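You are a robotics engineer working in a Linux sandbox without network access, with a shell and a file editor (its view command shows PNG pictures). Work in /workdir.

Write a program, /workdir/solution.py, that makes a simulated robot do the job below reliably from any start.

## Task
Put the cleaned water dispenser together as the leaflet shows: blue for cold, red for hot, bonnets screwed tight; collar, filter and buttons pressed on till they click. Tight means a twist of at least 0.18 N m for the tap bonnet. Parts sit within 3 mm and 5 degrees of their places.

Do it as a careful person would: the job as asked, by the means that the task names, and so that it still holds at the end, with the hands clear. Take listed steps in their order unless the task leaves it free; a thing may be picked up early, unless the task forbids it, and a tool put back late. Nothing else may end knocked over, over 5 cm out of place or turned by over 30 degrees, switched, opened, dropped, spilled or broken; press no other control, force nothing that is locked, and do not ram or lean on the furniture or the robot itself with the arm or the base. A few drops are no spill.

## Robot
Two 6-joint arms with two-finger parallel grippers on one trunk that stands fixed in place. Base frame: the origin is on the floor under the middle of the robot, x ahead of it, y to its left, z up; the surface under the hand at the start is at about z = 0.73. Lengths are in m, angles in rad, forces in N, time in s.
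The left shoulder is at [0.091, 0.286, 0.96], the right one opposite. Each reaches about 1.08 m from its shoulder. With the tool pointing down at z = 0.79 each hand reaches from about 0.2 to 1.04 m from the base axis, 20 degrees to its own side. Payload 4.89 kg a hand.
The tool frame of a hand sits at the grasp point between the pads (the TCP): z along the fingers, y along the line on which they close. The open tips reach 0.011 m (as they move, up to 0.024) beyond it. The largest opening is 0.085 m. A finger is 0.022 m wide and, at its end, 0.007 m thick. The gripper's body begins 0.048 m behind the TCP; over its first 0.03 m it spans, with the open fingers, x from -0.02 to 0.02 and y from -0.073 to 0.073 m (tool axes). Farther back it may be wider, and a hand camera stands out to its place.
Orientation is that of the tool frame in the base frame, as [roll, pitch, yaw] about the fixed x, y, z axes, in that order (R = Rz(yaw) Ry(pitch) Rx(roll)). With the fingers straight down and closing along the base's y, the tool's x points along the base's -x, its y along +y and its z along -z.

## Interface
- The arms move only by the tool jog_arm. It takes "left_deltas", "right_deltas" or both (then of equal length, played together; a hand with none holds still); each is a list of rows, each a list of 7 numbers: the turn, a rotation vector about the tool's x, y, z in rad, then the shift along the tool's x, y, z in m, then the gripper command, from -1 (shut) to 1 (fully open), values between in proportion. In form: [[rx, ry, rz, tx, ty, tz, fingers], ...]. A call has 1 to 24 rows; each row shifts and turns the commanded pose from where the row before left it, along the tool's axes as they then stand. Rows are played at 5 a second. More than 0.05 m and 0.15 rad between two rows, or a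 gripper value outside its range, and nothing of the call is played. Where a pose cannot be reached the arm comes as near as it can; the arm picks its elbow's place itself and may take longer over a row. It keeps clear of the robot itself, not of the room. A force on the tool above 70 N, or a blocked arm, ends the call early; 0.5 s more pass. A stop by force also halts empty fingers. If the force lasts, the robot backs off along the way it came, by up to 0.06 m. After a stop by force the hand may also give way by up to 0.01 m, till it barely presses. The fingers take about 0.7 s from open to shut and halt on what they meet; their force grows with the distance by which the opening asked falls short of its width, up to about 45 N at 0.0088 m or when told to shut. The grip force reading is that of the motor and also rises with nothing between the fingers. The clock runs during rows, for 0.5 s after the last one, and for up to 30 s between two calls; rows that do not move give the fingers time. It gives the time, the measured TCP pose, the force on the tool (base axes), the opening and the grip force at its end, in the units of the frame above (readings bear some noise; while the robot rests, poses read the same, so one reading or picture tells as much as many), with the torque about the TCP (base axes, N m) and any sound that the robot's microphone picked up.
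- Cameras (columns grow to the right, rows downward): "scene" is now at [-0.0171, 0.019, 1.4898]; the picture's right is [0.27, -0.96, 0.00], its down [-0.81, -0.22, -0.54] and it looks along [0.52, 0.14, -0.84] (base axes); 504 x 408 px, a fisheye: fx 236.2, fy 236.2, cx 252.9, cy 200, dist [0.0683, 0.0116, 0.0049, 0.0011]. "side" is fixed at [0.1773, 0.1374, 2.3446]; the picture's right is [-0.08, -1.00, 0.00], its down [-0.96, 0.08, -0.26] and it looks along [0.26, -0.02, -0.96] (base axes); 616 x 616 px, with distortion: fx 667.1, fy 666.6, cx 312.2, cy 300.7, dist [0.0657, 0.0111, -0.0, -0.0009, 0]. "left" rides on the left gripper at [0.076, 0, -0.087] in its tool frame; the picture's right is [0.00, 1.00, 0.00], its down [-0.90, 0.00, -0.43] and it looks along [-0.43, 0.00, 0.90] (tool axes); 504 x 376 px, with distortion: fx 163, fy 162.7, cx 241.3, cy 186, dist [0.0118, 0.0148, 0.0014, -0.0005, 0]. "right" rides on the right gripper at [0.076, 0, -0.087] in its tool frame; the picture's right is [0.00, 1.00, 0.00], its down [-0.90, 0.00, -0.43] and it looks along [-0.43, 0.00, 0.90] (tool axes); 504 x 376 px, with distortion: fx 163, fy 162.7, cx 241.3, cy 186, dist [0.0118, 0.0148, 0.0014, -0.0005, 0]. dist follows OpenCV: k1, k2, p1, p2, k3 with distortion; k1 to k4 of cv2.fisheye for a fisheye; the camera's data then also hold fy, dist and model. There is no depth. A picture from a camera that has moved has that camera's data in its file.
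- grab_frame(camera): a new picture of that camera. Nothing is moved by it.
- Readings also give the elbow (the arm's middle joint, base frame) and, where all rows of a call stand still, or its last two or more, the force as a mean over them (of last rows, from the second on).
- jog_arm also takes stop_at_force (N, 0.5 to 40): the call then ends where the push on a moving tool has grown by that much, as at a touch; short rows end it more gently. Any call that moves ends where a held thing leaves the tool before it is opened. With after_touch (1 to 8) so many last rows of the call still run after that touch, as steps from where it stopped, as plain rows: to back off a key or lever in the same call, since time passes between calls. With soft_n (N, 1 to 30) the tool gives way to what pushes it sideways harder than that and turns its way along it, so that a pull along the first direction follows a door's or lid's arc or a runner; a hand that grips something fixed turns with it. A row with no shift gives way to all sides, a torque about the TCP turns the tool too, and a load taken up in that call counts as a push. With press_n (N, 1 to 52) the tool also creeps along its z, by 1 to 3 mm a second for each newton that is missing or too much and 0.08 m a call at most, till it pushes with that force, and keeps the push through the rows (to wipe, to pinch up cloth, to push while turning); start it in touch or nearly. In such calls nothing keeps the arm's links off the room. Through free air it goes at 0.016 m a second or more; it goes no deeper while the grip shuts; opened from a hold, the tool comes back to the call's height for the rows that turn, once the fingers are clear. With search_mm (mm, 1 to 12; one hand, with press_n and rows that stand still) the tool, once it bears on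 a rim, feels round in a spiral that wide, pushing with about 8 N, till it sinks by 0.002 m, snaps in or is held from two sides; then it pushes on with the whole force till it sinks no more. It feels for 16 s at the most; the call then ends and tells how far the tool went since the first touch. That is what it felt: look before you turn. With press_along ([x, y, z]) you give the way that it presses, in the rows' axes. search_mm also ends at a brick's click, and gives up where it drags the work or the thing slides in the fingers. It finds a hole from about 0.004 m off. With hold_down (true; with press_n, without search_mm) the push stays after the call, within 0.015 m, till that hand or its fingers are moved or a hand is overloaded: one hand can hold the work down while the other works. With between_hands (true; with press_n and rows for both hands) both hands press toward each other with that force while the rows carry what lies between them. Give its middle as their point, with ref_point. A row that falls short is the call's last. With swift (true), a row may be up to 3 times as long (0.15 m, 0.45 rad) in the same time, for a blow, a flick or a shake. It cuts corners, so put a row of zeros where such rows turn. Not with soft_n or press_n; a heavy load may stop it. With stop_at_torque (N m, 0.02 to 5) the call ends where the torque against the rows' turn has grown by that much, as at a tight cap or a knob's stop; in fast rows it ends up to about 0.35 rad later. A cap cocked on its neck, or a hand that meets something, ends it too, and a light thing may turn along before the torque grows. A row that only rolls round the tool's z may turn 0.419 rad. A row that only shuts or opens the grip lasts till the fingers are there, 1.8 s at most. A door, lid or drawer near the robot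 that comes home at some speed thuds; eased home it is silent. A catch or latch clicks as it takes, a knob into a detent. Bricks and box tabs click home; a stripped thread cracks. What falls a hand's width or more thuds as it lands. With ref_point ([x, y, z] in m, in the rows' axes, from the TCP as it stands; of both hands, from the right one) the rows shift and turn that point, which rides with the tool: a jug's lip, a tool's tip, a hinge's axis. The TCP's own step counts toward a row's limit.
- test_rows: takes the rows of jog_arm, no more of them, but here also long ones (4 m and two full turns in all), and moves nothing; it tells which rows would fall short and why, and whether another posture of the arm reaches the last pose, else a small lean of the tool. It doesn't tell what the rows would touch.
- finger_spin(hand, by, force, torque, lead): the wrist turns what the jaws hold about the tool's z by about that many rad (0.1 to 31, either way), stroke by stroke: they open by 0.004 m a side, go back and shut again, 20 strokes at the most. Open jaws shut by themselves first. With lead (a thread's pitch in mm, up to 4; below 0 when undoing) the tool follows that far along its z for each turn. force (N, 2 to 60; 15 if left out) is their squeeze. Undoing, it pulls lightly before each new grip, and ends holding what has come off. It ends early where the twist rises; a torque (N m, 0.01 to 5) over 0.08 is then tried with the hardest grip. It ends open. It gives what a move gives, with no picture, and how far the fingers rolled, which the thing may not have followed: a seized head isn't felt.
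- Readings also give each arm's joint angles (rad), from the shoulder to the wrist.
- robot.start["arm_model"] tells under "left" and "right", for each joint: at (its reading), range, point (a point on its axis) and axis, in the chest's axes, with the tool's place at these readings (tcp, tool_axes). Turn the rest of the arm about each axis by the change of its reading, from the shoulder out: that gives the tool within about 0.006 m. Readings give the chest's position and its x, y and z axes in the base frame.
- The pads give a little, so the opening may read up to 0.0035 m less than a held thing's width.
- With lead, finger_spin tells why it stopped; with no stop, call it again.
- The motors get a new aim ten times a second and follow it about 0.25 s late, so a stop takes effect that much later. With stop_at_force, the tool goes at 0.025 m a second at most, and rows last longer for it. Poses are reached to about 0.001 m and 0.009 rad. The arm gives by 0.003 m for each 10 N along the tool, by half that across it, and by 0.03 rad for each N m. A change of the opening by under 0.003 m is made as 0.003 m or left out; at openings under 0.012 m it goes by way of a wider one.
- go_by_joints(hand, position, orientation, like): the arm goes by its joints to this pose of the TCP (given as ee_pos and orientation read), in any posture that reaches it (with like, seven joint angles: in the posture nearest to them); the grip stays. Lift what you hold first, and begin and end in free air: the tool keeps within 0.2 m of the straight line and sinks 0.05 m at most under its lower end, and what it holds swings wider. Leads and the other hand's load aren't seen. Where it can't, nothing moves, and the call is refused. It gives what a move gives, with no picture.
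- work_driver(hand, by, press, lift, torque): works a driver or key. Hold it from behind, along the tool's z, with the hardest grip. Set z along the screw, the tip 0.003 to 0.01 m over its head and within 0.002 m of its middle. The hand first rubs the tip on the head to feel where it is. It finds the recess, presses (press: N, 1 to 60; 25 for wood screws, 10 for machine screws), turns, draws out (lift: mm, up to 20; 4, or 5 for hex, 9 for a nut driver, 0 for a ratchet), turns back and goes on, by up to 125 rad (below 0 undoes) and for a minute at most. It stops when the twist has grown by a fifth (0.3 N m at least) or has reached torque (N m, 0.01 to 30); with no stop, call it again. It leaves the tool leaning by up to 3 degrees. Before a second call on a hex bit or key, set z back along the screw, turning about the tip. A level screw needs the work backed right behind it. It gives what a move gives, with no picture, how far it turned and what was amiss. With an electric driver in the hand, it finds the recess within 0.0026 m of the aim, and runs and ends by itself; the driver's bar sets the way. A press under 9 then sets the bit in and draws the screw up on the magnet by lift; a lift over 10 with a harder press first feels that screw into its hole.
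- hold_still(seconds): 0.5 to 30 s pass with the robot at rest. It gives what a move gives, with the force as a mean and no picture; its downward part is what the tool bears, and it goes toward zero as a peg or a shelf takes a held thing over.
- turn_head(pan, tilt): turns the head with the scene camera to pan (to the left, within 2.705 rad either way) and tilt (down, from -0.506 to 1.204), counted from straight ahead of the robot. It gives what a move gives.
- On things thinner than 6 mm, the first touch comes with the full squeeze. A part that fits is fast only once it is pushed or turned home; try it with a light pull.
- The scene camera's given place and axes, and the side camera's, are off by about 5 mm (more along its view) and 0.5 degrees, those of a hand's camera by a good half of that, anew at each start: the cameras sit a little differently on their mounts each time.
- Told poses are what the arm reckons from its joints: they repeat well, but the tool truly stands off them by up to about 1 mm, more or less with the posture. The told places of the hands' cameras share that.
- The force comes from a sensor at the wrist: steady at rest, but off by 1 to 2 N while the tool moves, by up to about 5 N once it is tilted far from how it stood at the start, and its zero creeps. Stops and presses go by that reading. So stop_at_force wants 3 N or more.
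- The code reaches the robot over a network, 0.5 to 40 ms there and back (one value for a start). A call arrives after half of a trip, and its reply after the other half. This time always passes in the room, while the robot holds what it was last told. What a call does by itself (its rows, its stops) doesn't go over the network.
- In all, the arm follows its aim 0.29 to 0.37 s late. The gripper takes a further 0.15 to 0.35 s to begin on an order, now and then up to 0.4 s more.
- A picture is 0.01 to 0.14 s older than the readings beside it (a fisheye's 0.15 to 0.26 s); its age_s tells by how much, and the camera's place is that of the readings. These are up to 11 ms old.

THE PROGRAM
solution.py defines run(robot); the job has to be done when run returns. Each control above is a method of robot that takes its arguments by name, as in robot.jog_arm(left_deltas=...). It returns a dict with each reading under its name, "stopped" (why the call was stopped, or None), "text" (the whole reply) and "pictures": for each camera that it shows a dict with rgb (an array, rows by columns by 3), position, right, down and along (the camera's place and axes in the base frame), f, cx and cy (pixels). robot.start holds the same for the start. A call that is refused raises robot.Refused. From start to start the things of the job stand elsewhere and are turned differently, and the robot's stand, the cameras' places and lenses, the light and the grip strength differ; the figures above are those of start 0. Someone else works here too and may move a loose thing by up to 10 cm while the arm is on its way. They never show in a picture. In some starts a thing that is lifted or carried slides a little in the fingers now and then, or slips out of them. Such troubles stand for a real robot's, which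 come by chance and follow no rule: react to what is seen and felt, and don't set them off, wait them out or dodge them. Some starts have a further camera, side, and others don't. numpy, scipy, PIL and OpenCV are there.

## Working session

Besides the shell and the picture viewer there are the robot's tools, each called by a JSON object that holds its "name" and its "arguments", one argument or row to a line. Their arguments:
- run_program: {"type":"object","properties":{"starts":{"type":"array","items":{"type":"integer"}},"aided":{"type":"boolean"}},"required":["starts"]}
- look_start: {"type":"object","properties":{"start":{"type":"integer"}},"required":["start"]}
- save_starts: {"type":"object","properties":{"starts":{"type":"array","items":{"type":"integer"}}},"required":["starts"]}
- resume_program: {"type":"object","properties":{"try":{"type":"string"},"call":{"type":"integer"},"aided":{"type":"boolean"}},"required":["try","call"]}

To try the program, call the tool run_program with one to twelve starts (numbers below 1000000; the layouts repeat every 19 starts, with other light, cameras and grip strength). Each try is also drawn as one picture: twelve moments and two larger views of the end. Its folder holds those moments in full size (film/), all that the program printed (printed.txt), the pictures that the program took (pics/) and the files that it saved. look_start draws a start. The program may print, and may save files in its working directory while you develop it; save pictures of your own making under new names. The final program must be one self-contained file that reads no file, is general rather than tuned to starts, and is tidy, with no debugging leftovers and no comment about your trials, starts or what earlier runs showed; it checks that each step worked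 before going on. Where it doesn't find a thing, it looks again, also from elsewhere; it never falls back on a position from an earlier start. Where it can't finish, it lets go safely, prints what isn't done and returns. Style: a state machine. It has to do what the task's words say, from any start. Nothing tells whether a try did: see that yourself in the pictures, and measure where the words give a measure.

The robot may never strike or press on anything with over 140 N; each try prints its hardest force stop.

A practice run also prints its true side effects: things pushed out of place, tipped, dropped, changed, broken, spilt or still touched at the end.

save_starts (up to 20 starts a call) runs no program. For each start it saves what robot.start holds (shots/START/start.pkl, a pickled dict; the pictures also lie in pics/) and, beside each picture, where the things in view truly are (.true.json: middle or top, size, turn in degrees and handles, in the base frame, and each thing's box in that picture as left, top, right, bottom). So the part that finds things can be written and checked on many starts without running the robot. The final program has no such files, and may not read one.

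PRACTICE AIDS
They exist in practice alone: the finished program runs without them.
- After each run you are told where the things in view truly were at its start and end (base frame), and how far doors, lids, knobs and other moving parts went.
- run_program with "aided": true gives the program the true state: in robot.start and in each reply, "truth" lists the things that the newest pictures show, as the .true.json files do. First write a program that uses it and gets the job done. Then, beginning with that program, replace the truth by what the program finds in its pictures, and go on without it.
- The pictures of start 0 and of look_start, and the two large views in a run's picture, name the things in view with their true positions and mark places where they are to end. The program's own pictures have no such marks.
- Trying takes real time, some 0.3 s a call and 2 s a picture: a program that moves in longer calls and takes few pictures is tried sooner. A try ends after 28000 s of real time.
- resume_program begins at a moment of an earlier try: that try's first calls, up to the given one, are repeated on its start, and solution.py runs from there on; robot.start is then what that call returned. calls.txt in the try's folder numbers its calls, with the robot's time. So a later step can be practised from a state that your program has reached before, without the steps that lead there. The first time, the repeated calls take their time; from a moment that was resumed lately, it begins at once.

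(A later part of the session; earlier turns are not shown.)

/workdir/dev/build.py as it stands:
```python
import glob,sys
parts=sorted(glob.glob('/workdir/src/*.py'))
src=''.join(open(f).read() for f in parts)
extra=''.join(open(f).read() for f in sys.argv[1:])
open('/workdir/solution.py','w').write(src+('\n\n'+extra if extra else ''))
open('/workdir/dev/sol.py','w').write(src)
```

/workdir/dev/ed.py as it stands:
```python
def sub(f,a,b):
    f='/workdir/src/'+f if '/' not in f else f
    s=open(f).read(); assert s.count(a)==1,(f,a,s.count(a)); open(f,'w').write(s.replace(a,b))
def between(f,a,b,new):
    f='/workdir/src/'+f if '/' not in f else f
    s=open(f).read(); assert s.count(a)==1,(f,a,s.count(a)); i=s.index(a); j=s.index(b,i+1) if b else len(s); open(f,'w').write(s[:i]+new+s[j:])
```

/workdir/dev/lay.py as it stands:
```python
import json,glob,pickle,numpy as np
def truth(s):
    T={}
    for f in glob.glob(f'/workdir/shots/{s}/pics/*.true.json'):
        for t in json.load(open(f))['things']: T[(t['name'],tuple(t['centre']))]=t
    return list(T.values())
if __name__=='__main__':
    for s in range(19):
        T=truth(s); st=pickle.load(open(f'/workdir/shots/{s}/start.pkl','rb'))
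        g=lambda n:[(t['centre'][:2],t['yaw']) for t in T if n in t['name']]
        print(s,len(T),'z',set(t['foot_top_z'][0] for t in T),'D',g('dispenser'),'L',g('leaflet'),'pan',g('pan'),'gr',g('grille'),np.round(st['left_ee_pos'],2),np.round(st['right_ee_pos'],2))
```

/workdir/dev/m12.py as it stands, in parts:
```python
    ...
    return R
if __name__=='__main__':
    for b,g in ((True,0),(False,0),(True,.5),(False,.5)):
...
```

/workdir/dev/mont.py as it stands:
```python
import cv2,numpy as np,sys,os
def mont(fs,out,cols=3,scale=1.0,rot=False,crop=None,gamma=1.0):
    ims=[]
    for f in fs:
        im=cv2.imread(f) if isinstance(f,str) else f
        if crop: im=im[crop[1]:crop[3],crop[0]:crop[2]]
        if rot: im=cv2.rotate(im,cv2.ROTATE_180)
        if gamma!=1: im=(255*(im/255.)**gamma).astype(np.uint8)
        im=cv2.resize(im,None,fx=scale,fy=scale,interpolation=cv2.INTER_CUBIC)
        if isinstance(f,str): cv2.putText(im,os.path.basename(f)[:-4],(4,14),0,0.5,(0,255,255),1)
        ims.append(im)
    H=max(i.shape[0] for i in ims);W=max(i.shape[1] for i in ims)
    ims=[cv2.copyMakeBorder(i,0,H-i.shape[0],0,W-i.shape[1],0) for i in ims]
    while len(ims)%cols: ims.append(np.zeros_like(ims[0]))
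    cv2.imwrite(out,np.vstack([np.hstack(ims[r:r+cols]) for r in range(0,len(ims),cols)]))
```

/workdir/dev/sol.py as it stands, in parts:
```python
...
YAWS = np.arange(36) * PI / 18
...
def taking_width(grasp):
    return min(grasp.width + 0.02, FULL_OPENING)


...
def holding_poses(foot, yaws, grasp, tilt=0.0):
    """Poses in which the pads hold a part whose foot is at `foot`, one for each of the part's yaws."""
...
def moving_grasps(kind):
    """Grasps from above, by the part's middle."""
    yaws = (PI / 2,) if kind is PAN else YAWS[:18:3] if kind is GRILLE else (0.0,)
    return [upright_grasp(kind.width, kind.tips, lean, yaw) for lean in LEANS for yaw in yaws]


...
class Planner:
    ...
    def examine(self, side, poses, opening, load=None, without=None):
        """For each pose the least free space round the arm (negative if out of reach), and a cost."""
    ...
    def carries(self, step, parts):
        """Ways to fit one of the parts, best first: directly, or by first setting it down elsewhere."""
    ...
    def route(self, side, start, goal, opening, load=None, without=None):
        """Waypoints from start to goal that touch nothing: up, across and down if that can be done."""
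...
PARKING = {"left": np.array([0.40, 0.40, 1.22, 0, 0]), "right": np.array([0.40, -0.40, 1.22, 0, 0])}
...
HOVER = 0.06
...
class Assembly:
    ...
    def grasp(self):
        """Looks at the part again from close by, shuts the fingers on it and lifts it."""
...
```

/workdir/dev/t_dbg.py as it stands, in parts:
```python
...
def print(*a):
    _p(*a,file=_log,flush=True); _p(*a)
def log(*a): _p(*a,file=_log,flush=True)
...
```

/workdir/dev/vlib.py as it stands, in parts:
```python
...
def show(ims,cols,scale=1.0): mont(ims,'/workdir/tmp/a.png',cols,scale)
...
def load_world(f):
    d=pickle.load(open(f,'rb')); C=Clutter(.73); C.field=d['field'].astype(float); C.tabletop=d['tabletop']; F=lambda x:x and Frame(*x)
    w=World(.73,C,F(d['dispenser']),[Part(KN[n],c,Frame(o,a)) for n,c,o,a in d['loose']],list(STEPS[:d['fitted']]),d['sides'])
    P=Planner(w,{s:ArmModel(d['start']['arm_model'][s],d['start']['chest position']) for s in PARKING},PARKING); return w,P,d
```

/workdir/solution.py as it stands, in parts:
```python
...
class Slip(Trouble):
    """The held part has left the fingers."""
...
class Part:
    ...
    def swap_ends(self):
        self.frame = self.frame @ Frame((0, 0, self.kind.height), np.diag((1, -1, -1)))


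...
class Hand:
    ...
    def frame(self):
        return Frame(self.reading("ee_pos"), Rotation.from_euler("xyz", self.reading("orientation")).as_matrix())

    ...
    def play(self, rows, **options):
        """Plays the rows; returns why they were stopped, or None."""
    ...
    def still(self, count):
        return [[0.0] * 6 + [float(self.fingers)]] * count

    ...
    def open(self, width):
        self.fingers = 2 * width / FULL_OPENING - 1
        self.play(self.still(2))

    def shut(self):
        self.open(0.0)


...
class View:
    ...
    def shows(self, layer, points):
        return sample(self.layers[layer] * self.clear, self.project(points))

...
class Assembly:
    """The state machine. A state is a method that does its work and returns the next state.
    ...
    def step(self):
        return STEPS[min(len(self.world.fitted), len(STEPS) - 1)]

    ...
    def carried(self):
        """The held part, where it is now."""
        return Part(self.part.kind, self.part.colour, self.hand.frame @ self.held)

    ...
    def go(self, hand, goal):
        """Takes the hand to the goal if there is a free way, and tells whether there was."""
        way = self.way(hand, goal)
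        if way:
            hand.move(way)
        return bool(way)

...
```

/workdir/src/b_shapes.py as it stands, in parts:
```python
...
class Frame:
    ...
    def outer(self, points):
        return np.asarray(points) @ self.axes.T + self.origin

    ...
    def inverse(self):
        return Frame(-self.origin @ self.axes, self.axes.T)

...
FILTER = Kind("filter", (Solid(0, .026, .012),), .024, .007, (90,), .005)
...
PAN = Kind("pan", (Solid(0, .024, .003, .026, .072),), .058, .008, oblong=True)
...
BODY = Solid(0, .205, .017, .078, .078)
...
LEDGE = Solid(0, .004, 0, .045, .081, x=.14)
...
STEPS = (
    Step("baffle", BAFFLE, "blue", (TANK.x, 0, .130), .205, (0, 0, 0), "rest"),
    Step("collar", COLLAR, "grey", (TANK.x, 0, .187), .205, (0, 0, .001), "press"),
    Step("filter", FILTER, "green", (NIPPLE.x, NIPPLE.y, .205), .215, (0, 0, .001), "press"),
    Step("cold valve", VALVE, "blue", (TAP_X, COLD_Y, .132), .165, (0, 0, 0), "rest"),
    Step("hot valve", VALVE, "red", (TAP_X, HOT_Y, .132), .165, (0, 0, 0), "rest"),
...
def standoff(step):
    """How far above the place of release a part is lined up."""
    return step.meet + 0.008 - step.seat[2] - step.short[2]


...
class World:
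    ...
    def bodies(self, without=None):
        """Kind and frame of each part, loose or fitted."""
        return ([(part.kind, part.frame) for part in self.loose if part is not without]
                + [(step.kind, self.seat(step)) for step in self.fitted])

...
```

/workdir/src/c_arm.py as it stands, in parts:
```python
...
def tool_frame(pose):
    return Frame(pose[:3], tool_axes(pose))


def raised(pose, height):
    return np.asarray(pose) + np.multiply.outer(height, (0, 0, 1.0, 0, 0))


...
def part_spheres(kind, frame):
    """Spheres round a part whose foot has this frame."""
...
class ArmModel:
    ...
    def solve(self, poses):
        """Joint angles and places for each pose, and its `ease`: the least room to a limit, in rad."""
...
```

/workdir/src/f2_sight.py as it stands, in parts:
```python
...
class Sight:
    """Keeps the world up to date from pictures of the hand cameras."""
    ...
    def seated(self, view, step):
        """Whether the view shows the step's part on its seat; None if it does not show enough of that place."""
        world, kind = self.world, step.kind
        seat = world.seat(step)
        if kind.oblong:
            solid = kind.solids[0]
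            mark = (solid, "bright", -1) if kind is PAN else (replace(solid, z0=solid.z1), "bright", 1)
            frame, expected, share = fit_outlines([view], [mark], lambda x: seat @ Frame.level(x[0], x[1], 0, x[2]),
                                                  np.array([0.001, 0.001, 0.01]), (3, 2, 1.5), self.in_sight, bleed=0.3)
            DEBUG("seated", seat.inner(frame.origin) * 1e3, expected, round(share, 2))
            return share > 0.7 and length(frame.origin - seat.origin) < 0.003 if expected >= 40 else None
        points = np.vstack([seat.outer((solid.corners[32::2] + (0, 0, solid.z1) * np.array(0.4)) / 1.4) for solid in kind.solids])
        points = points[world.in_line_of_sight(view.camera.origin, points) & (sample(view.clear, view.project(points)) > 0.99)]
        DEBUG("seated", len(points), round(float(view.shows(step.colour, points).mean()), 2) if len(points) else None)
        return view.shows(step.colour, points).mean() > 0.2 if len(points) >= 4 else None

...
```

```bash
cd /workdir/dev; python - <<'E'
from ed import *
sub('f2_sight.py',"return view.shows(step.colour, points).mean() > 0.2 if","return np.quantile(view.shows(step.colour, points), 0.8) > 0.25 if")
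E
cat > t_inj.py <<'E'

# ---- practice only: provoke falls to exercise the recovery
_rng=np.random.default_rng(int(_time.time()*1000)%2**31); INJ=dict(done=set(),blind=False)
FLIP=@FLIP@; DROP=@DROP@
_choose=Assembly.choose
def choose(self):
    lab=self.step.label
    if lab in FLIP and lab not in INJ['done']:
        INJ['done'].add(lab); INJ['blind']=True; log('INJ flip',lab)
        for p in self.world.loose:
            if p.kind is self.step.kind and p.colour==self.step.colour: p.swap_ends()
    if INJ['blind'] and self.part and self.part.kind is self.step.kind and self.plan.spot and self.plan.spot.tilt<.1 and self.part.frame.tilt<.1:
        INJ['blind']=False; log('INJ flipped')
        for p in self.world.loose:
            if p.kind is self.step.kind and p.frame.tilt>3: p.swap_ends(); p.frame.origin[0]+=0
    return _choose(self)
Assembly.choose=choose
_ff=Sight.find_foot
def find_foot(self,view,part):
    if not INJ['blind']: _ff(self,view,part)
Sight.find_foot=find_foot
_carry=Assembly.carry
def carry(self):
    lab=self.step.label
    if lab in DROP and lab not in INJ['done']:
        INJ['done'].add(lab); h=self.hand; p=h.pose; p[4]+=_rng.choice([-1,1])*_rng.uniform(.1,.6)*(abs(p[4])<.5); p[2]+=_rng.uniform(0,.04)
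        self.go(h,p); log('INJ drop',lab,'from',round(self.carried.frame.origin[2]-.73,3)); w=h.width; h.open(min(w+.012,.085)); h.play(h.still(5)); h.shut(); raise Slip('dropped on purpose')
    return _carry(self)
Assembly.carry=carry
E
cat > mk.sh <<'E'
#!/bin/bash
# mk.sh [FLIP list] [DROP list]
cd /workdir
if [ -n "$1" ]; then sed "s/@FLIP@/$1/; s/@DROP@/$2/" dev/t_inj.py > tmp/inj.py; python dev/build.py dev/t_dbg.py tmp/inj.py; else python dev/build.py dev/t_dbg.py; fi
python -m pyflakes solution.py 2>/dev/null | head; python -c "import ast;ast.parse(open('solution.py').read())"
E
chmod +x mk.sh; ./mk.sh
```

```text
(no output)
```

{"name": "run_program", "arguments": {
  "starts": [0,3,4],
  "aided": true
}}

```text
start 0: the program ran to its end; ended at 1398 s after 652 calls; force stops 0; side effects: none; picture: runs/022_start0/film.png
truly, at the start (base frame, m): tank baffle middle [0.589, 0.503, 0.756], turned -92.0 degrees; tap valve middle [0.462, -0.051, 0.759], turned -124.0 degrees; tap spring middle [0.688, 0.382, 0.742], turned 71.0 degrees; tap valve middle [0.48, 0.249, 0.759], turned 142.0 degrees; tap spring middle [0.615, 0.375, 0.742], turned 70.0 degrees; drip pan middle [0.427, 0.364, 0.742], turned -94.0 degrees; drip grille middle [0.54, -0.372, 0.741], turned 39.0 degrees; bottle collar middle [0.637, -0.22, 0.758], turned -178.0 degrees; air filter middle [0.676, -0.083, 0.743], turned -122.0 degrees; tap bonnet middle [0.784, -0.002, 0.74], turned 23.0 degrees; tap button middle [0.673, 0.274, 0.738], turned 87.0 degrees; tap bonnet middle [0.561, -0.059, 0.74], turned -161.0 degrees; tap button middle [0.47, -0.174, 0.738], turned -146.0 degrees; desk water dispenser middle [0.57, 0.1, 0.837], turned -90.0 degrees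; leaflet middle [0.902, 0.471, 0.863], turned -94.0 degrees
truly, at the end (base frame, m): tank baffle middle [0.617, 0.1, 0.886], turned -95.0 degrees; tap valve middle [0.469, 0.134, 0.891], turned -121.0 degrees; tap spring middle [0.469, 0.063, 0.888], turned 74.0 degrees; tap valve middle [0.47, 0.063, 0.891], turned 141.0 degrees; tap spring middle [0.468, 0.134, 0.888], turned 70.0 degrees; drip pan middle [0.471, 0.098, 0.746], turned 90.0 degrees; drip grille middle [0.47, 0.099, 0.765], turned 90.0 degrees; bottle collar middle [0.617, 0.099, 0.945], turned -174.0 degrees; air filter middle [0.545, 0.027, 0.948], turned -159.0 degrees; tap bonnet middle [0.469, 0.134, 0.895], turned -5.0 degrees; tap button middle [0.469, 0.134, 0.919], turned 125.0 degrees; tap bonnet middle [0.47, 0.064, 0.895], turned 162.0 degrees; tap button middle [0.47, 0.063, 0.919], turned -148.0 degrees
The dispenser is put together.

start 3: the program ran to its end; ended at 2038 s after 972 calls; force stops 0; side effects: none; picture: runs/022_start3/film.png
truly, at the start (base frame, m): tank baffle middle [0.709, -0.301, 0.756], turned 6.0 degrees; tap valve middle [0.704, -0.2, 0.759], turned -69.0 degrees; tap spring middle [0.888, -0.293, 0.742], turned 136.0 degrees; tap valve middle [0.647, -0.194, 0.759], turned 77.0 degrees; tap spring middle [0.946, -0.217, 0.742], turned -4.0 degrees; drip pan middle [0.841, -0.471, 0.742], turned 109.0 degrees; drip grille middle [0.887, 0.299, 0.741], turned -16.0 degrees; bottle collar middle [0.706, 0.318, 0.758], turned 168.0 degrees; air filter middle [0.643, 0.184, 0.743], turned -124.0 degrees; tap bonnet middle [0.905, 0.158, 0.74], turned -35.0 degrees; tap button middle [0.843, -0.237, 0.738], turned -111.0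 degrees; tap bonnet middle [0.806, 0.116, 0.74], turned -97.0 degrees; tap button middle [0.86, 0.082, 0.738], turned 117.0 degrees; leaflet middle [0.472, -0.341, 0.863], turned 102.0 degrees; pack of surface wipes middle [0.4, 0.43, 0.756], turned 98.0 degrees; desk water dispenser middle [0.78, -0.05, 0.837], turned 90.0 degrees
truly, at the end (base frame, m): tank baffle middle [0.758, -0.056, 0.886], turned 170.0 degrees; tap valve middle [0.905, -0.094, 0.891], turned -91.0 degrees; tap spring middle [0.905, -0.093, 0.888], turned 13.0 degrees; tap valve middle [0.905, -0.024, 0.891], turned -91.0 degrees; tap spring middle [0.905, -0.023, 0.888], turned -44.0 degrees; drip pan middle [0.449, 0.0, 0.742], turned 120.0 degrees; drip grille middle [0.887, 0.299, 0.741], turned -16.0 degrees; bottle collar middle [0.758, -0.056, 0.945], turned 12.0 degrees; air filter middle [0.831, 0.015, 0.948], turned 71.0 degrees; tap bonnet middle [0.905, -0.023, 0.895], turned 65.0 degrees; tap button middle [0.905, -0.094, 0.919], turned 57.0 degrees; tap bonnet middle [0.904, -0.093, 0.895], turned 59.0 degrees; tap button middle [0.905, -0.024, 0.919], turned -170.0 degrees; leaflet middle [0.472, -0.341, 0.863], turned 102.0 degrees
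drip pan: the dispenser is no longer where it was
drip pan: the right hand is hemmed in
drip pan: no way to take the part
drip pan: no way to take the part
drip pan: no way to take the part
drip pan: no way to take the part
drip pan: no way to take the part
drip pan: no way to take the part
drip pan: no way to take the part
Not done: drip pan, grille

start 4: the program ran to its end; ended at 838 s after 458 calls; force stops 0; side effects: none; picture: runs/022_start4/film.png
truly, at the start (base frame, m): tank baffle middle [0.774, -0.162, 0.756], turned 42.0 degrees; tap valve middle [0.889, 0.44, 0.759], turned 113.0 degrees; tap spring middle [0.637, 0.004, 0.742], turned 97.0 degrees; tap valve middle [0.912, -0.16, 0.759], turned -158.0 degrees; tap spring middle [0.995, -0.044, 0.742], turned -156.0 degrees; drip pan middle [0.834, -0.331, 0.742], turned -175.0 degrees; drip grille middle [0.922, 0.292, 0.741], turned 88.0 degrees; bottle collar middle [0.663, 0.491, 0.758], turned -9.0 degrees; air filter middle [1.008, 0.142, 0.743], turned 34.0 degrees; tap bonnet middle [0.709, 0.241, 0.74], turned -129.0 degrees; tap button middle [0.948, -0.028, 0.738], turned -170.0 degrees; tap bonnet middle [0.745, 0.31, 0.74], turned -27.0 degrees; tap button middle [0.543, 0.285, 0.738], turned -26.0 degrees; leaflet middle [0.484, -0.243, 0.863], turned 85.0 degrees; desk water dispenser middle [0.83, 0.1, 0.837], turned 90.0 degrees
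truly, at the end (base frame, m): tank baffle middle [0.782, 0.1, 0.886], turned -149.0 degrees; tap valve middle [0.889, 0.44, 0.759], turned 113.0 degrees; tap spring middle [0.637, 0.004, 0.742], turned 97.0 degrees; tap valve middle [0.912, -0.16, 0.759], turned -158.0 degrees; tap spring middle [0.995, -0.044, 0.742], turned -156.0 degrees; drip pan middle [0.834, -0.331, 0.742], turned -175.0 degrees; drip grille middle [0.922, 0.292, 0.741], turned 88.0 degrees; bottle collar middle [0.783, 0.1, 0.945], turned -156.0 degrees; air filter middle [1.008, 0.142, 0.743], turned 34.0 degrees; tap bonnet middle [0.709, 0.241, 0.74], turned -129.0 degrees; tap button middle [0.948, -0.028, 0.738], turned -170.0 degrees; tap bonnet middle [0.745, 0.31, 0.74], turned -27.0 degrees; tap button middle [0.543, 0.285, 0.738], turned -26.0 degrees; leaflet middle [0.484, -0.243, 0.863], turned 85.0 degrees
filter: no way to take the part
filter: no way to take the part
filter: no way to take the part
filter: no way to take the part
filter: no way to take the part
filter: no way to take the part
filter: no way to take the part
filter: no way to take the part
filter: no way to take the part
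Not done: filter, cold valve, hot valve, cold spring, hot spring, cold bonnet, hot bonnet, cold button, hot button, drip pan, grille
```

```bash
cd /workdir; cat > dev/lg.sh <<'E'
#!/bin/bash
# condensed log
grep -v -E '^   (dispenser|held|follow .* 0\.[6-9][0-9]* err \[ *-?[01]\.[0-9]* +-?[01]\.[0-9]* |socket [0-9.]* -?0\.0|seated [0-9]+ (1\.0|0\.[5-9]))' /workdir/runs/$1/log.txt | sed 's/true-believed (tool)//; s/true off seat (D)/off/; s/heard: //g' | cut -c1-${2:-170}
E
chmod +x dev/lg.sh; dev/lg.sh 022_start0; echo; dev/lg.sh 022_start3 | sed -n '/^cold bonnet/,$p' | head -70;  dev/lg.sh 022_start4 | head -30
```

```text
SEARCHED t 110 views 18 parts 13 D err [-0.3 -0.1  0. ] ['gri 0.90', 'col 0.90', 'pan 0.90', 'baf 0.88', 'but 0.85', 'fil 0.83', 'but 0.82', 'val 0.76', 'val 0.74', 'bon 
baffle t 135 cpu 22 left cost 0.7 lean 0 0 
   aligned  [-0.8  0.3 -0.2] tilt 0 off [-1. -1.]
   down 0.0 [0.4 0.2 1.3]
   DONE [-1.  0.  0.] tilt 0 []
collar t 194 cpu 23 right cost 0.1 lean 0 0 
   aligned  [-1.  -0.8  0.2] tilt 0 off [-2.  1.]
   down 4.3 [-2.5 -1.  -1.7]
   searched 0.4 [1.2 0.4 3.6]
   snap at 15
   DONE [-0.  0. -0.] tilt 0 ['snap']
filter t 252 cpu 24 right cost 0.3 lean 0 0 
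   aligned  [-1.2 -0.6  0.1] tilt 0 off [-2.  1.]
   down 7.4 [-0.6 -0.1  0.5]
   searched 0.4 [ 0.3 -0.3  1.1]
   snap at 35
   DONE [-0.  0. -0.] tilt 0 ['snap']
cold valve t 316 cpu 26 left cost 0.2 lean 0 0 
   aligned  [ 1.   0.2 -0.3] tilt 0 off [ 1. -0.]
   down -0.2 [0.  0.6 3.3]
   DONE [ 1. -0.  0.] tilt 0 []
hot valve t 372 cpu 27 right cost 0.3 lean 0 0 
   aligned  [ 0.7 -0.8  0.1] tilt 0 off [0. 1.]
   down -0.5 [ 0.3 -0.2  0.5]
   DONE [0. 1. 0.] tilt 0 []
cold spring t 425 cpu 29 left cost 0.6 lean 0 0 
   follow [ 0.5 -0.   0. ] 0.45 err [-1.3 -0.4 -0. ] 
   aligned  [ 1.2 -0.4  0.2] tilt 0 off [ 1. -0.]
   down -0.5 [-0.1 -0.1  0.7]
   DONE [ 1. -0.  0.] tilt 0 []
   seated 12 0.35
hot spring t 461 cpu 30 left cost 0.7 lean 0 0 
   aligned  [ 1.5 -0.3 -0.2] tilt 0 off [ 1. -0.]
   down 0.9 [0.2 0.2 0.7]
   DONE [1. 1. 0.] tilt 0 []
   seated 12 0.38
cold bonnet t 506 cpu 32 right cost 1.8 lean 0 0 
   aligned  [-0.6 -0.3  0.3] tilt 0 off [-1. -0.]
   down 5.5 [-0.1 -0.1  0.2]
   searched -0.1 [ 0.4 -0.3  0.2]
   tight 0.39 after 19.3 stroke 1.7
   DONE [ 0.  -0.   0.5] tilt 0 []
hot bonnet t 704 cpu 34 right cost 1.9 lean -10 -10 
   aligned  [-1.2 -0.2 -0.4] tilt 0 off [-2. -0.]
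   down 5.9 [ 0.7 -0.1  1.2]
   searched 0.1 [ 0.5 -0.5  0.6]
   tight 0.37 after 19.0 stroke 2.1
   DONE [ 0.  -0.   0.5] tilt 0 []
cold button t 904 cpu 36 left cost 0.4 lean 0 0 
   aligned  [ 0.2  0.3 -0.6] tilt 0 off [ 0. -1.]
   down 6.5 [-0.3 -0.7  1.2]
   searched 0.1 [0.5 0.1 1.4]
   snap at 35
   DONE [ 1. -0.  0.] tilt 0 ['snap']
hot button t 967 cpu 37 right cost 0.4 lean 0 0 
   aligned  [ 0.2 -0.4  0. ] tilt 0 off [ 0. -0.]
   down 6.4 [ 0.  -0.2  0.6]
   searched 0.3 [ 0.6 -0.1  1.2]
   snap at 25
   DONE [0. 1. 0.] tilt 0 ['snap']
drip pan t 1035 cpu 42 left cost 0.6 lean -40 -40 
   aligned  [ 0.6  0.3 -0.4] tilt 0 off [-0. -0.]
   dipped [153.3  70.1  19.2] [ 0.5 -1.5 -1.4]
   rail [153.4  76.8  19. ] [ 0.7  0.  -1.7]
   down 1.1 [152.6  75.9  11. ] [ 1.  -1.1 -1.4]
   slid [144.3   1.2   5.6] [-0.5 -1.1 -1.5]
   DONE [-1.  1.  0.] tilt 0 []
   seated [-1.2  1.6  0. ] 112 0.98
grille t 1121 cpu 47 right cost 1.8 lean 50 50 
   aligned  [0.4 0.  0.5] tilt 0 off [-0. -0.]
   down 0.5 [ 0.6 -0.4 -1. ]
   nudged (1, 0, 0) left False
   DONE [ 3.  -0.   4.5] tilt 11 []
   seated [-1.6  0.3  0. ] 109 0.46
   seated [-1.2  0.5  0. ] 107 0.47
   nudged (0, 1, 0) left False
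   DONE [ 3.  -0.   4.5] tilt 11 []
   seated [-1.5  0.5  0. ] 109 0.46
   seated [-1.2  0.5  0. ] 107 0.47
   nudged (0, -1, 0) right False
   DONE [ 3.  -0.   4.5] tilt 11 []
   seated [-1.3  0.6  0. ] 107 0.45
   seated [-1.3  0.5  0. ] 107 0.48
   nudged (1, 0, 0) left False
   DONE [ 0.  -0.   4.5] tilt 11 []
   seated [1.6 0.5 0. ] 108 0.86
The dispenser is put together.

cold bonnet t 644 cpu 34 left cost 1.0 lean -10 -10 SPOT
cold bonnet t 690 cpu 35 right cost 3.0 lean -10 -10 
   aligned  [0.3 0.5 0.2] tilt 0 off [1. 0.]
   down 6.0 [-0.6 -1.1  0.4]
   searched 0.0 [ 0.  -0.5  3.5]
   tight 0.41 after 19.1 stroke 1.6
   DONE [ 0.  -1.   0.5] tilt 0 []
hot bonnet t 908 cpu 37 left cost 4.8 lean 20 20 
   aligned  [ 0.1  0.2 -0.4] tilt 0 off [ 2. -0.]
   down 5.0 [-1.   0.5 -0.7]
   searched -0.1 [-1.6  1.1  3.2]
   tight 0.38 after 18.8 stroke 0.7
   DONE [-0.6  0.7  0.5] tilt 0 []
cold button t 1241 cpu 38 right cost 0.8 lean 10 10 
   follow [ 0.2 -0.2  0. ] 0.88 err [-2.3  0.  -0.4] 
   aligned  [ 1.6 -0.2  0.4] tilt 0 off [2.6 0.8]
   down 7.8 [-0.4 -1.3  0.2]
   searched 0.2 [-0.6 -1.6  0.5]
   snap at 25
   DONE [0.6 0.8 0. ] tilt 0 ['snap']
   seated 0 None
hot button t 1323 cpu 41 left cost 1.6 lean 20 20 
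   follow [-0.6  0.1  0. ] 0.91 err [0.1 2.1 0. ] 
   aligned  [-0.3  0.2  0.2] tilt 1 off [0.4 0.8]
   down 6.8 [-1.7  1.1  0.4]
   searched 0.3 [-1.1  1.2  0.7]
   snap at 25
   DONE [-0.6  0.7  0. ] tilt 0 ['snap']
   seated 0 None
drip pan t 1413 cpu 44 right cost 1.6 lean 0 0 SPOT
drip pan t 1462 cpu 49 right cost 2.8 lean -35 -35 
drip pan: the dispenser is no longer where it was
   at t 1488 D [181.9 -49.7  88. ] w 0.0026 ['snap']
   no route right [ 919.9  -99.9  847.7 1575.5 -616. ] [ 548.1  172.3  789.2    0.  -610.9]
   no route right [ 919.9  -99.9  847.7 1575.5 -616. ] [ 441.2  102.   789.2 -523.6 -610.9]
   no route right [ 919.9  -99.9  847.7 1575.5 -616. ] [  400.     31.1   789.2 -1047.2  -610.9]
   no route right [ 919.9  -99.9  847.7 1575.5 -616. ] [  422.3    51.9   789.2 -1570.8  -610.9]
drip pan: the right hand is hemmed in
   at t 1519 D [181.7 -60.4 134.2] w 0.0026 ['snap']
   no route right [ 919.3 -110.7  874.3 1575.5 -613. ] [ 548.1  172.3  789.2    0.  -610.9]
   no route right [ 919.3 -110.7  874.3 1575.5 -613. ] [ 441.2  102.   789.2 -523.6 -610.9]
   no route left [ 580.4  429.1 1119.9    3.6   -4. ] [  830.   430.  1120. -2600.     0.]
SEARCHED t 1632 views 11 parts 2 D err None ['pan 0.84', 'gri 0.81'] {'left': array([-0.1,  1.7, -5.9,  0.1,  1.7,  0.5]), 'right': array([-0.4,  1.5,  1.6, -0.4, -4.3, -
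drip pan: no way to take the part
   at t 1632 D [-424.1  169.2  390.2] w 0.0 ['snap']
SEARCHED t 1702 views 12 parts 2 D err None ['gri 0.87', 'pan 0.83'] {'left': array([-0.1,  1.7, -5.9,  0.1,  1.7,  0.5]), 'right': array([-0.4,  1.5,  1.6, -0.4, -4.3, -
drip pan: no way to take the part
   at t 1702 D [-400.2  -79.2  390.1] w 0.0201 ['snap']
   no route right [ 400.  -399.6 1219.4    3.6    2. ] [ 320. -340. 1120.    0. -150.]
   no route left [ 400.7  399.3 1218.1   -3.6   -2. ] [ 320.  340. 1120.    0. -150.]
SEARCHED t 1764 views 10 parts 2 D err None ['gri 0.82', 'pan 0.82'] {'left': array([-0.1,  1.7, -5.9,  0.1,  1.7,  0.5]), 'right': array([-0.4,  1.5,  1.6, -0.4, -4.3, -
drip pan: no way to take the part
   at t 1764 D [-445.   217.8  390.1] w 0.0 ['snap']
   no route left [ 579.4  430.4 1120.4    1.6    0. ] [  830.   430.  1120. -2600.     0.]
SEARCHED t 1831 views 11 parts 2 D err None ['pan 0.85', 'gri 0.82'] {'left': array([-0.1,  1.7, -5.9,  0.1,  1.7,  0.5]), 'right': array([-0.4,  1.5,  1.6, -0.4, -4.3, -
drip pan: no way to take the part
   at t 1831 D [-419.9  -69.8  389.4] w 0.0201 ['snap']
SEARCHED t 1900 views 12 parts 2 D err None ['gri 0.86', 'pan 0.81'] {'left': array([-0.1,  1.7, -5.9,  0.1,  1.7,  0.5]), 'right': array([-0.4,  1.5,  1.6, -0.4, -4.3, -
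drip pan: no way to take the part
   at t 1900 D [-404.8  179.8  391.4] w 0.0 ['snap']
   no route left [ 399.2  399.7 1219.2    1.6   -5. ] [ 320.  340. 1120.    0. -150.]
   no route right [ 399.1 -400.4 1220.    -1.6   -2. ] [ 320. -340. 1120.    0. -150.]
SEARCHED t 1963 views 10 parts 2 D err None ['pan 0.85', 'gri 0.84'] {'left': array([-0.1,  1.7, -5.9,  0.1,  1.7,  0.5]), 'right': array([-0.4,  1.5,  1.6, -0.4, -4.3, -
drip pan: no way to take the part
   at t 1963 D [-439.9 -120.7  389.7] w 0.0201 ['snap']
   no route left [ 580.5  430.4 1118.9    3.6    5. ] [  830.   430.  1120. -2600.     0.]
SEARCHED t 2030 views 11 parts 2 D err None ['pan 0.85', 'gri 0.83'] {'left': array([-0.1,  1.7, -5.9,  0.1,  1.7,  0.5]), 'right': array([-0.4,  1.5,  1.6, -0.4, -4.3, -
drip pan: no way to take the part
Not done: drip pan, grille
SEARCHED t 112 views 18 parts 13 D err [-0.9 -0.9  0. ] ['pan 0.89', 'gri 0.88', 'baf 0.86', 'bon 0.81', 'but 0.81', 'col 0.81', 'fil 0.81', 'bon 0.79', 'but 0.73', 'val 
baffle t 143 cpu 22 right cost 1.2 lean 10 10 
   aligned  [ 0.2  0.5 -0.7] tilt 0 off [ 1. -2.]
   down 38.8 [-1.   0.7 -0.5]
   searched -0.1 [ 5.5 -5.   9.6]
   DONE [-1.  0.  0.] tilt 0 []
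collar t 216 cpu 23 left cost 1.0 lean 20 20 
   aligned  [-1.1 -0.7 -0.1] tilt 0 off [-2. -1.]
   down 4.7 [ 2.1  0.  -1.5]
   searched 1.0 [-1.1  0.9  2.6]
   snap at 15
   DONE [ 0.  0. -0.] tilt 0 ['snap']
filter: no way to take the part
   at t 283 D [ -0.5   1.8 292.6] w 0.0 ['snap']
   no route left [ 399.8  399.2 1220.3    0.6   -4. ] [ 320.  340. 1120.    0. -150.]
   no route right [ 400.  -400.2 1218.8    0.6    0. ] [ 320. -340. 1120.    0. -150.]
SEARCHED t 347 views 10 parts 10 D err None ['gri 0.89', 'pan 0.87', 'fil 0.83', 'bon 0.81', 'but 0.79', 'bon 0.77', 'but 0.73', 'val 0.63', 'spr 0.55', 'spr 0.43'] {'lef
filter: no way to take the part
   at t 347 D [-465.  -267.   390.3] w 0.0224 ['snap']
   no route right [ 579.5 -430.6 1119.5    1.6   -2. ] [ 830. -430. 1120. 2600.    0.]
SEARCHED t 417 views 11 parts 10 D err None ['gri 0.88', 'pan 0.86', 'fil 0.81', 'bon 0.81', 'but 0.80', 'bon 0.75', 'but 0.71', 'val 0.55', 'spr 0.49', 'spr 0.41'] {'lef
filter: no way to take the part
   at t 417 D [-443.7   20.4  390.5] w 0.0 ['snap']
SEARCHED t 489 views 12 parts 11 D err None ['pan 0.88', 'gri 0.86', 'bon 0.82', 'fil 0.79', 'but 0.79', 'bon 0.76', 'but 0.74', 'val 0.61', 'spr 0.49', 'val 0.43', 'spr 
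filter: no way to take the part
   at t 489 D [-425.  -228.   390.2] w 0.0224 ['snap']
   no route right [ 399.2 -399.6 1220.5   -1.6    0. ] [ 320. -340. 1120.    0. -150.]
   no route left [ 399.8  399.2 1220.5   -1.6    0. ] [ 320.  340. 1120.    0. -150.]
SEARCHED t 552 views 10 parts 10 D err None ['gri 0.88', 'pan 0.87', 'fil 0.83', 'bon 0.81', 'but 0.77', 'bon 0.77', 'but 0.71', 'val 0.63', 'spr 0.53', 'spr 0.35'] {'lef
filter: no way to take the part
```

```bash
cd /workdir/runs; for d in 022_start0 022_start3 022_start4; do echo $d $(ls $d/*.pkl | wc -l) $(stat -c %y $d/001* | cut -c12-19) $(stat -c %y $d/log.txt | cut -c12-19); done; ls -l --time-style=full-iso 022_start0/*.pkl | awk '{print $7,$9}' | cut -c1-8,19- | sed -n '1,60p' | tr '\n' ';'; head -30 022_start0/calls.txt | cut -c1-150; ls 022_start3/world* 022_start4/world*
```

```text
022_start0 118 23:09:17 23:39:38
022_start3 185 23:09:16 23:53:35
022_start4 119 23:09:17 23:23:46
23:09:17 022_start0/001_survey_baffle.pkl;23:09:21 022_start0/002_survey_baffle.pkl;23:09:26 022_start0/003_survey_baffle.pkl;23:09:30 022_start0/004_survey_baffle.pkl;23:09:36 022_start0/005_survey_baffle.pkl;23:09:39 022_start0/006_survey_baffle.pkl;23:09:45 022_start0/007_survey_baffle.pkl;23:09:49 022_start0/008_survey_baffle.pkl;23:09:54 022_start0/009_survey_baffle.pkl;23:09:57 022_start0/010_survey_baffle.pkl;23:10:03 022_start0/011_survey_baffle.pkl;23:10:06 022_start0/012_survey_baffle.pkl;23:10:17 022_start0/013_calibrate_baffle.pkl;23:10:21 022_start0/014_calibrate_baffle.pkl;23:10:25 022_start0/015_calibrate_baffle.pkl;23:10:38 022_start0/016_calibrate_baffle.pkl;23:10:41 022_start0/017_calibrate_baffle.pkl;23:10:46 022_start0/018_calibrate_baffle.pkl;23:11:25 022_start0/019_inspect_baffle.pkl;23:11:32 022_start0/020_grasp_baffle.pkl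;23:11:35 022_start0/021_held_baffle.pkl;23:11:46 022_start0/022_align_baffle.pkl;23:11:54 022_start0/023_aligned_baffle.pkl;23:12:08 022_start0/024_done_baffle.pkl;23:12:08 022_start0/025_check_baffle.pkl;23:12:22 022_start0/026_inspect_collar.pkl;23:12:33 022_start0/027_grasp_collar.pkl;23:12:37 022_start0/028_held_collar.pkl;23:12:47 022_start0/029_align_collar.pkl;23:12:50 022_start0/030_aligned_collar.pkl;23:13:22 022_start0/031_done_collar.pkl;23:13:23 022_start0/032_check_collar.pkl;23:13:30 022_start0/033_inspect_filter.pkl;23:13:35 022_start0/034_grasp_filter.pkl;23:13:38 022_start0/035_held_filter.pkl;23:13:48 022_start0/036_align_filter.pkl;23:13:51 022_start0/037_aligned_filter.pkl;23:14:27 022_start0/038_done_filter.pkl;23:14:27 022_start0/039_check_filter.pkl;23:14:45 022_start0/040_inspect_valve.pkl;23:14:55 022_start0/041_grasp_valve.pkl;23:14:58 022_start0/042_held_valve.pkl;23:15:07 022_start0/043_align_valve.pkl;23:15:18 022_start0/044_aligned_valve.pkl;23:15:29 022_start0/045_done_valve.pkl;23:15:29 022_start0/046_check_valve.pkl;23:15:46 022_start0/047_inspect_valve.pkl;23:15:54 022_start0/048_grasp_valve.pkl;23:15:56 022_start0/049_held_valve.pkl;23:16:04 022_start0/050_align_valve.pkl;23:16:09 022_start0/051_aligned_valve.pkl;23:16:18 022_start0/052_done_valve.pkl;23:16:19 022_start0/053_check_valve.pkl;23:16:30 022_start0/054_inspect_spring.pkl;23:16:34 022_start0/055_grasp_spring.pkl;23:16:36 022_start0/056_held_spring.pkl;23:16:48 022_start0/057_align_spring.pkl;23:16:51 022_start0/058_aligned_spring.pkl;23:17:03 022_start0/059_done_spring.pkl;23:17:03 022_start0/060_check_spring.pkl;1 0.2 s test_rows
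2 5.5 s jog_arm
3 5.6 s test_rows
4 9.9 s jog_arm
5 9.9 s grab_frame
6 10.0 s test_rows
7 13.9 s jog_arm
8 13.9 s grab_frame
9 14.0 s test_rows
10 19.5 s jog_arm
11 20.4 s jog_arm
12 20.4 s grab_frame
13 20.5 s test_rows
14 24.4 s jog_arm
15 24.4 s grab_frame
16 24.5 s test_rows
17 30.0 s jog_arm
18 30.9 s jog_arm
19 30.9 s grab_frame
20 30.9 s test_rows
21 34.9 s jog_arm
22 34.9 s grab_frame
23 34.9 s test_rows
24 39.6 s jog_arm
25 39.7 s test_rows
26 42.6 s jog_arm
27 42.6 s grab_frame
28 42.7 s test_rows
29 46.6 s jog_arm
30 46.6 s grab_frame
022_start3/world_018_search.pk
022_start3/world_108_noroute.pk
022_start3/world_108_recover.pk
022_start3/world_116_noroute.pk
022_start3/world_119_recover.pk
022_start3/world_119_search.pk
022_start3/world_131_noroute.pk
022_start3/world_131_recover.pk
022_start3/world_131_search.pk
022_start3/world_136_noroute.pk
022_start3/world_141_recover.pk
022_start3/world_141_search.pk
022_start3/world_143_noroute.pk
022_start3/world_152_recover.pk
022_start3/world_152_search.pk
022_start3/world_164_noroute.pk
022_start3/world_164_recover.pk
022_start3/world_164_search.pk
022_start3/world_169_noroute.pk
022_start3/world_174_recover.pk
022_start3/world_174_search.pk
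022_start3/world_182_noroute.pk
022_start3/world_185_search.pk
022_start4/world_018_search.pk
022_start4/world_032_noroute.pk
022_start4/world_032_recover.pk
022_start4/world_037_noroute.pk
022_start4/world_042_recover.pk
022_start4/world_042_search.pk
022_start4/world_044_noroute.pk
022_start4/world_053_recover.pk
022_start4/world_053_search.pk
022_start4/world_065_noroute.pk
022_start4/world_065_recover.pk
022_start4/world_065_search.pk
022_start4/world_070_noroute.pk
022_start4/world_075_recover.pk
022_start4/world_075_search.pk
022_start4/world_083_noroute.pk
022_start4/world_086_recover.pk
022_start4/world_086_search.pk
022_start4/world_098_noroute.pk
022_start4/world_098_recover.pk
022_start4/world_098_search.pk
022_start4/world_103_noroute.pk
022_start4/world_108_recover.pk
022_start4/world_108_search.pk
022_start4/world_110_noroute.pk
022_start4/world_119_search.pk
```

```bash
cd /workdir/dev; cat > m17.py <<'E'
from vlib import *
def mapim(w,marks=()):
    occ=(w.clutter.field<0).sum(2); im=np.zeros(occ.shape+(3,),np.uint8); im[w.clutter.tabletop>0]=(60,90,120); im[occ>0]=np.stack([occ*0,occ*0,80+occ*6],-1)[occ>0]
    im=cv2.resize(im,None,fx=5,fy=5,interpolation=0); px=lambda p:np.round(((np.asarray(p)[...,:2]-w.clutter.corner[:2])/.01+.5)[...,::-1]*5).astype(np.int32)
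    for fr,sos in [(w.dispenser,(BODY,LEDGE))]+[(f,k.solids) for k,f in w.bodies()]:
        for so in sos: cv2.polylines(im,[cv2.convexHull(px(fr.outer(so.corners)))],True,(255,255,255))
    return im[::-1,::-1][:,120:-120].copy()
if __name__=='__main__':
  ims=[]
  for f,kind in (('022_start4/world_032_recover',FILTER),('022_start3/world_018_search',PAN),('022_start3/world_131_search',PAN)):
    w,P,d=load_world(f'../runs/{f}.pk'); ims.append(mapim(w)); st=[s for s in STEPS if s.kind is kind][0]; w.fitted=list(STEPS[:STEPS.index(st)])
    part=[p for p in w.loose if p.kind is kind][0]; print(f,part.frame.origin,w.sides)
    t=time.time(); C=list(itertools.islice(P.carries(st,[part]),30)); print(len(C),time.time()-t)
    for plan,_ in C[:6]:
        hover=raised(plan.pick,HOVER); load=part_spheres(kind,tool_frame(plan.pick).inverse()@part.frame); dest=raised(plan.place,.02+(0 if plan.spot else standoff(st)))
        print(plan.side,round(plan.cost,1),plan.pick,plan.place,bool(plan.spot),bool(P.route(plan.side,hover,dest,plan.grasp.width,load,part)),bool(P.route(plan.side,PARKING[plan.side],hover,.03)))
    if kind is FILTER:
        for side in P.arms:
            for g in moving_grasps(kind):
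                poses=holding_poses(part.frame.origin,YAWS,g); fr=P.examine(side,poses,taking_width(g),None,part)[0]; fr2=P.examine(side,raised(poses,.06),taking_width(g),None,part)[0]; e=P.arms[side].solve(poses)['ease']
                i=np.minimum(fr,fr2).argmax(); print(side,round(np.degrees(g.lean)),'reachable',(fr>-1).sum(),'best gap',round(fr[i]*1e3,1),round(fr2[i]*1e3,1),'yaw',i*10,round(e[i],2))
  show(ims,3,.7)
E
python m17.py
```

```text
022_start4/world_032_recover [1.01 0.14 0.73] (-0.6, np.float64(0.735))
0 0.3451659679412842
left 0 reachable 0 best gap -1000.0 -1000.0 yaw 0 -0.2
left -10 reachable 0 best gap -1000.0 -1000.0 yaw 0 -0.2
left 10 reachable 0 best gap -1000.0 -1000.0 yaw 0 -0.2
left -20 reachable 7 best gap -28.6 -0.6 yaw 320 0.15
left 20 reachable 6 best gap -28.6 -0.6 yaw 140 0.15
left -30 reachable 11 best gap -5.0 -8.2 yaw 300 0.26
left 30 reachable 10 best gap -5.0 -8.2 yaw 120 0.26
left -40 reachable 12 best gap -1.8 -2.7 yaw 300 0.43
left 40 reachable 10 best gap -1.8 -2.7 yaw 120 0.43
right 0 reachable 0 best gap -1000.0 -1000.0 yaw 0 -0.2
right -10 reachable 0 best gap -1000.0 -1000.0 yaw 0 -0.2
right 10 reachable 0 best gap -1000.0 -1000.0 yaw 0 -0.2
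right -20 reachable 0 best gap -1000.0 -1000.0 yaw 0 -0.2
right 20 reachable 0 best gap -1000.0 -1000.0 yaw 0 -0.2
right -30 reachable 0 best gap -1000.0 -1000.0 yaw 0 -0.2
right 30 reachable 0 best gap -1000.0 -1000.0 yaw 0 -0.2
right -40 reachable 0 best gap -1000.0 -1000.0 yaw 0 -0.2
right 40 reachable 0 best gap -1000.0 -1000.0 yaw 0 -0.2
022_start3/world_018_search [ 0.84 -0.47  0.73] (np.float64(-0.6849999999999999), 0.6)
8 2.8075571060180664
right 1.5 [ 0.84 -0.47  0.76 -1.24  0.  ] [ 0.55  0.2   0.76 -0.    0.  ] True True True
right 1.6 [ 0.84 -0.47  0.76 -1.24  0.  ] [ 0.5   0.15  0.76 -0.52  0.  ] True True True
right 1.6 [ 0.84 -0.47  0.76 -1.24  0.  ] [ 0.5   0.15  0.76 -0.    0.  ] True True True
right 1.7 [ 0.84 -0.47  0.76 -1.24  0.17] [ 0.55  0.2   0.76 -0.    0.17] True True True
right 1.5 [ 0.84 -0.47  0.76 -1.24  0.  ] [ 0.55  0.2   0.76 -0.    0.  ] True True True
right 1.6 [ 0.84 -0.47  0.76 -1.24  0.  ] [ 0.5   0.15  0.76 -0.52  0.  ] True True True
022_start3/world_131_search [ 0.45 -0.    0.73] (np.float64(-0.6849999999999999), 0.6)
0 0.6146438121795654
```

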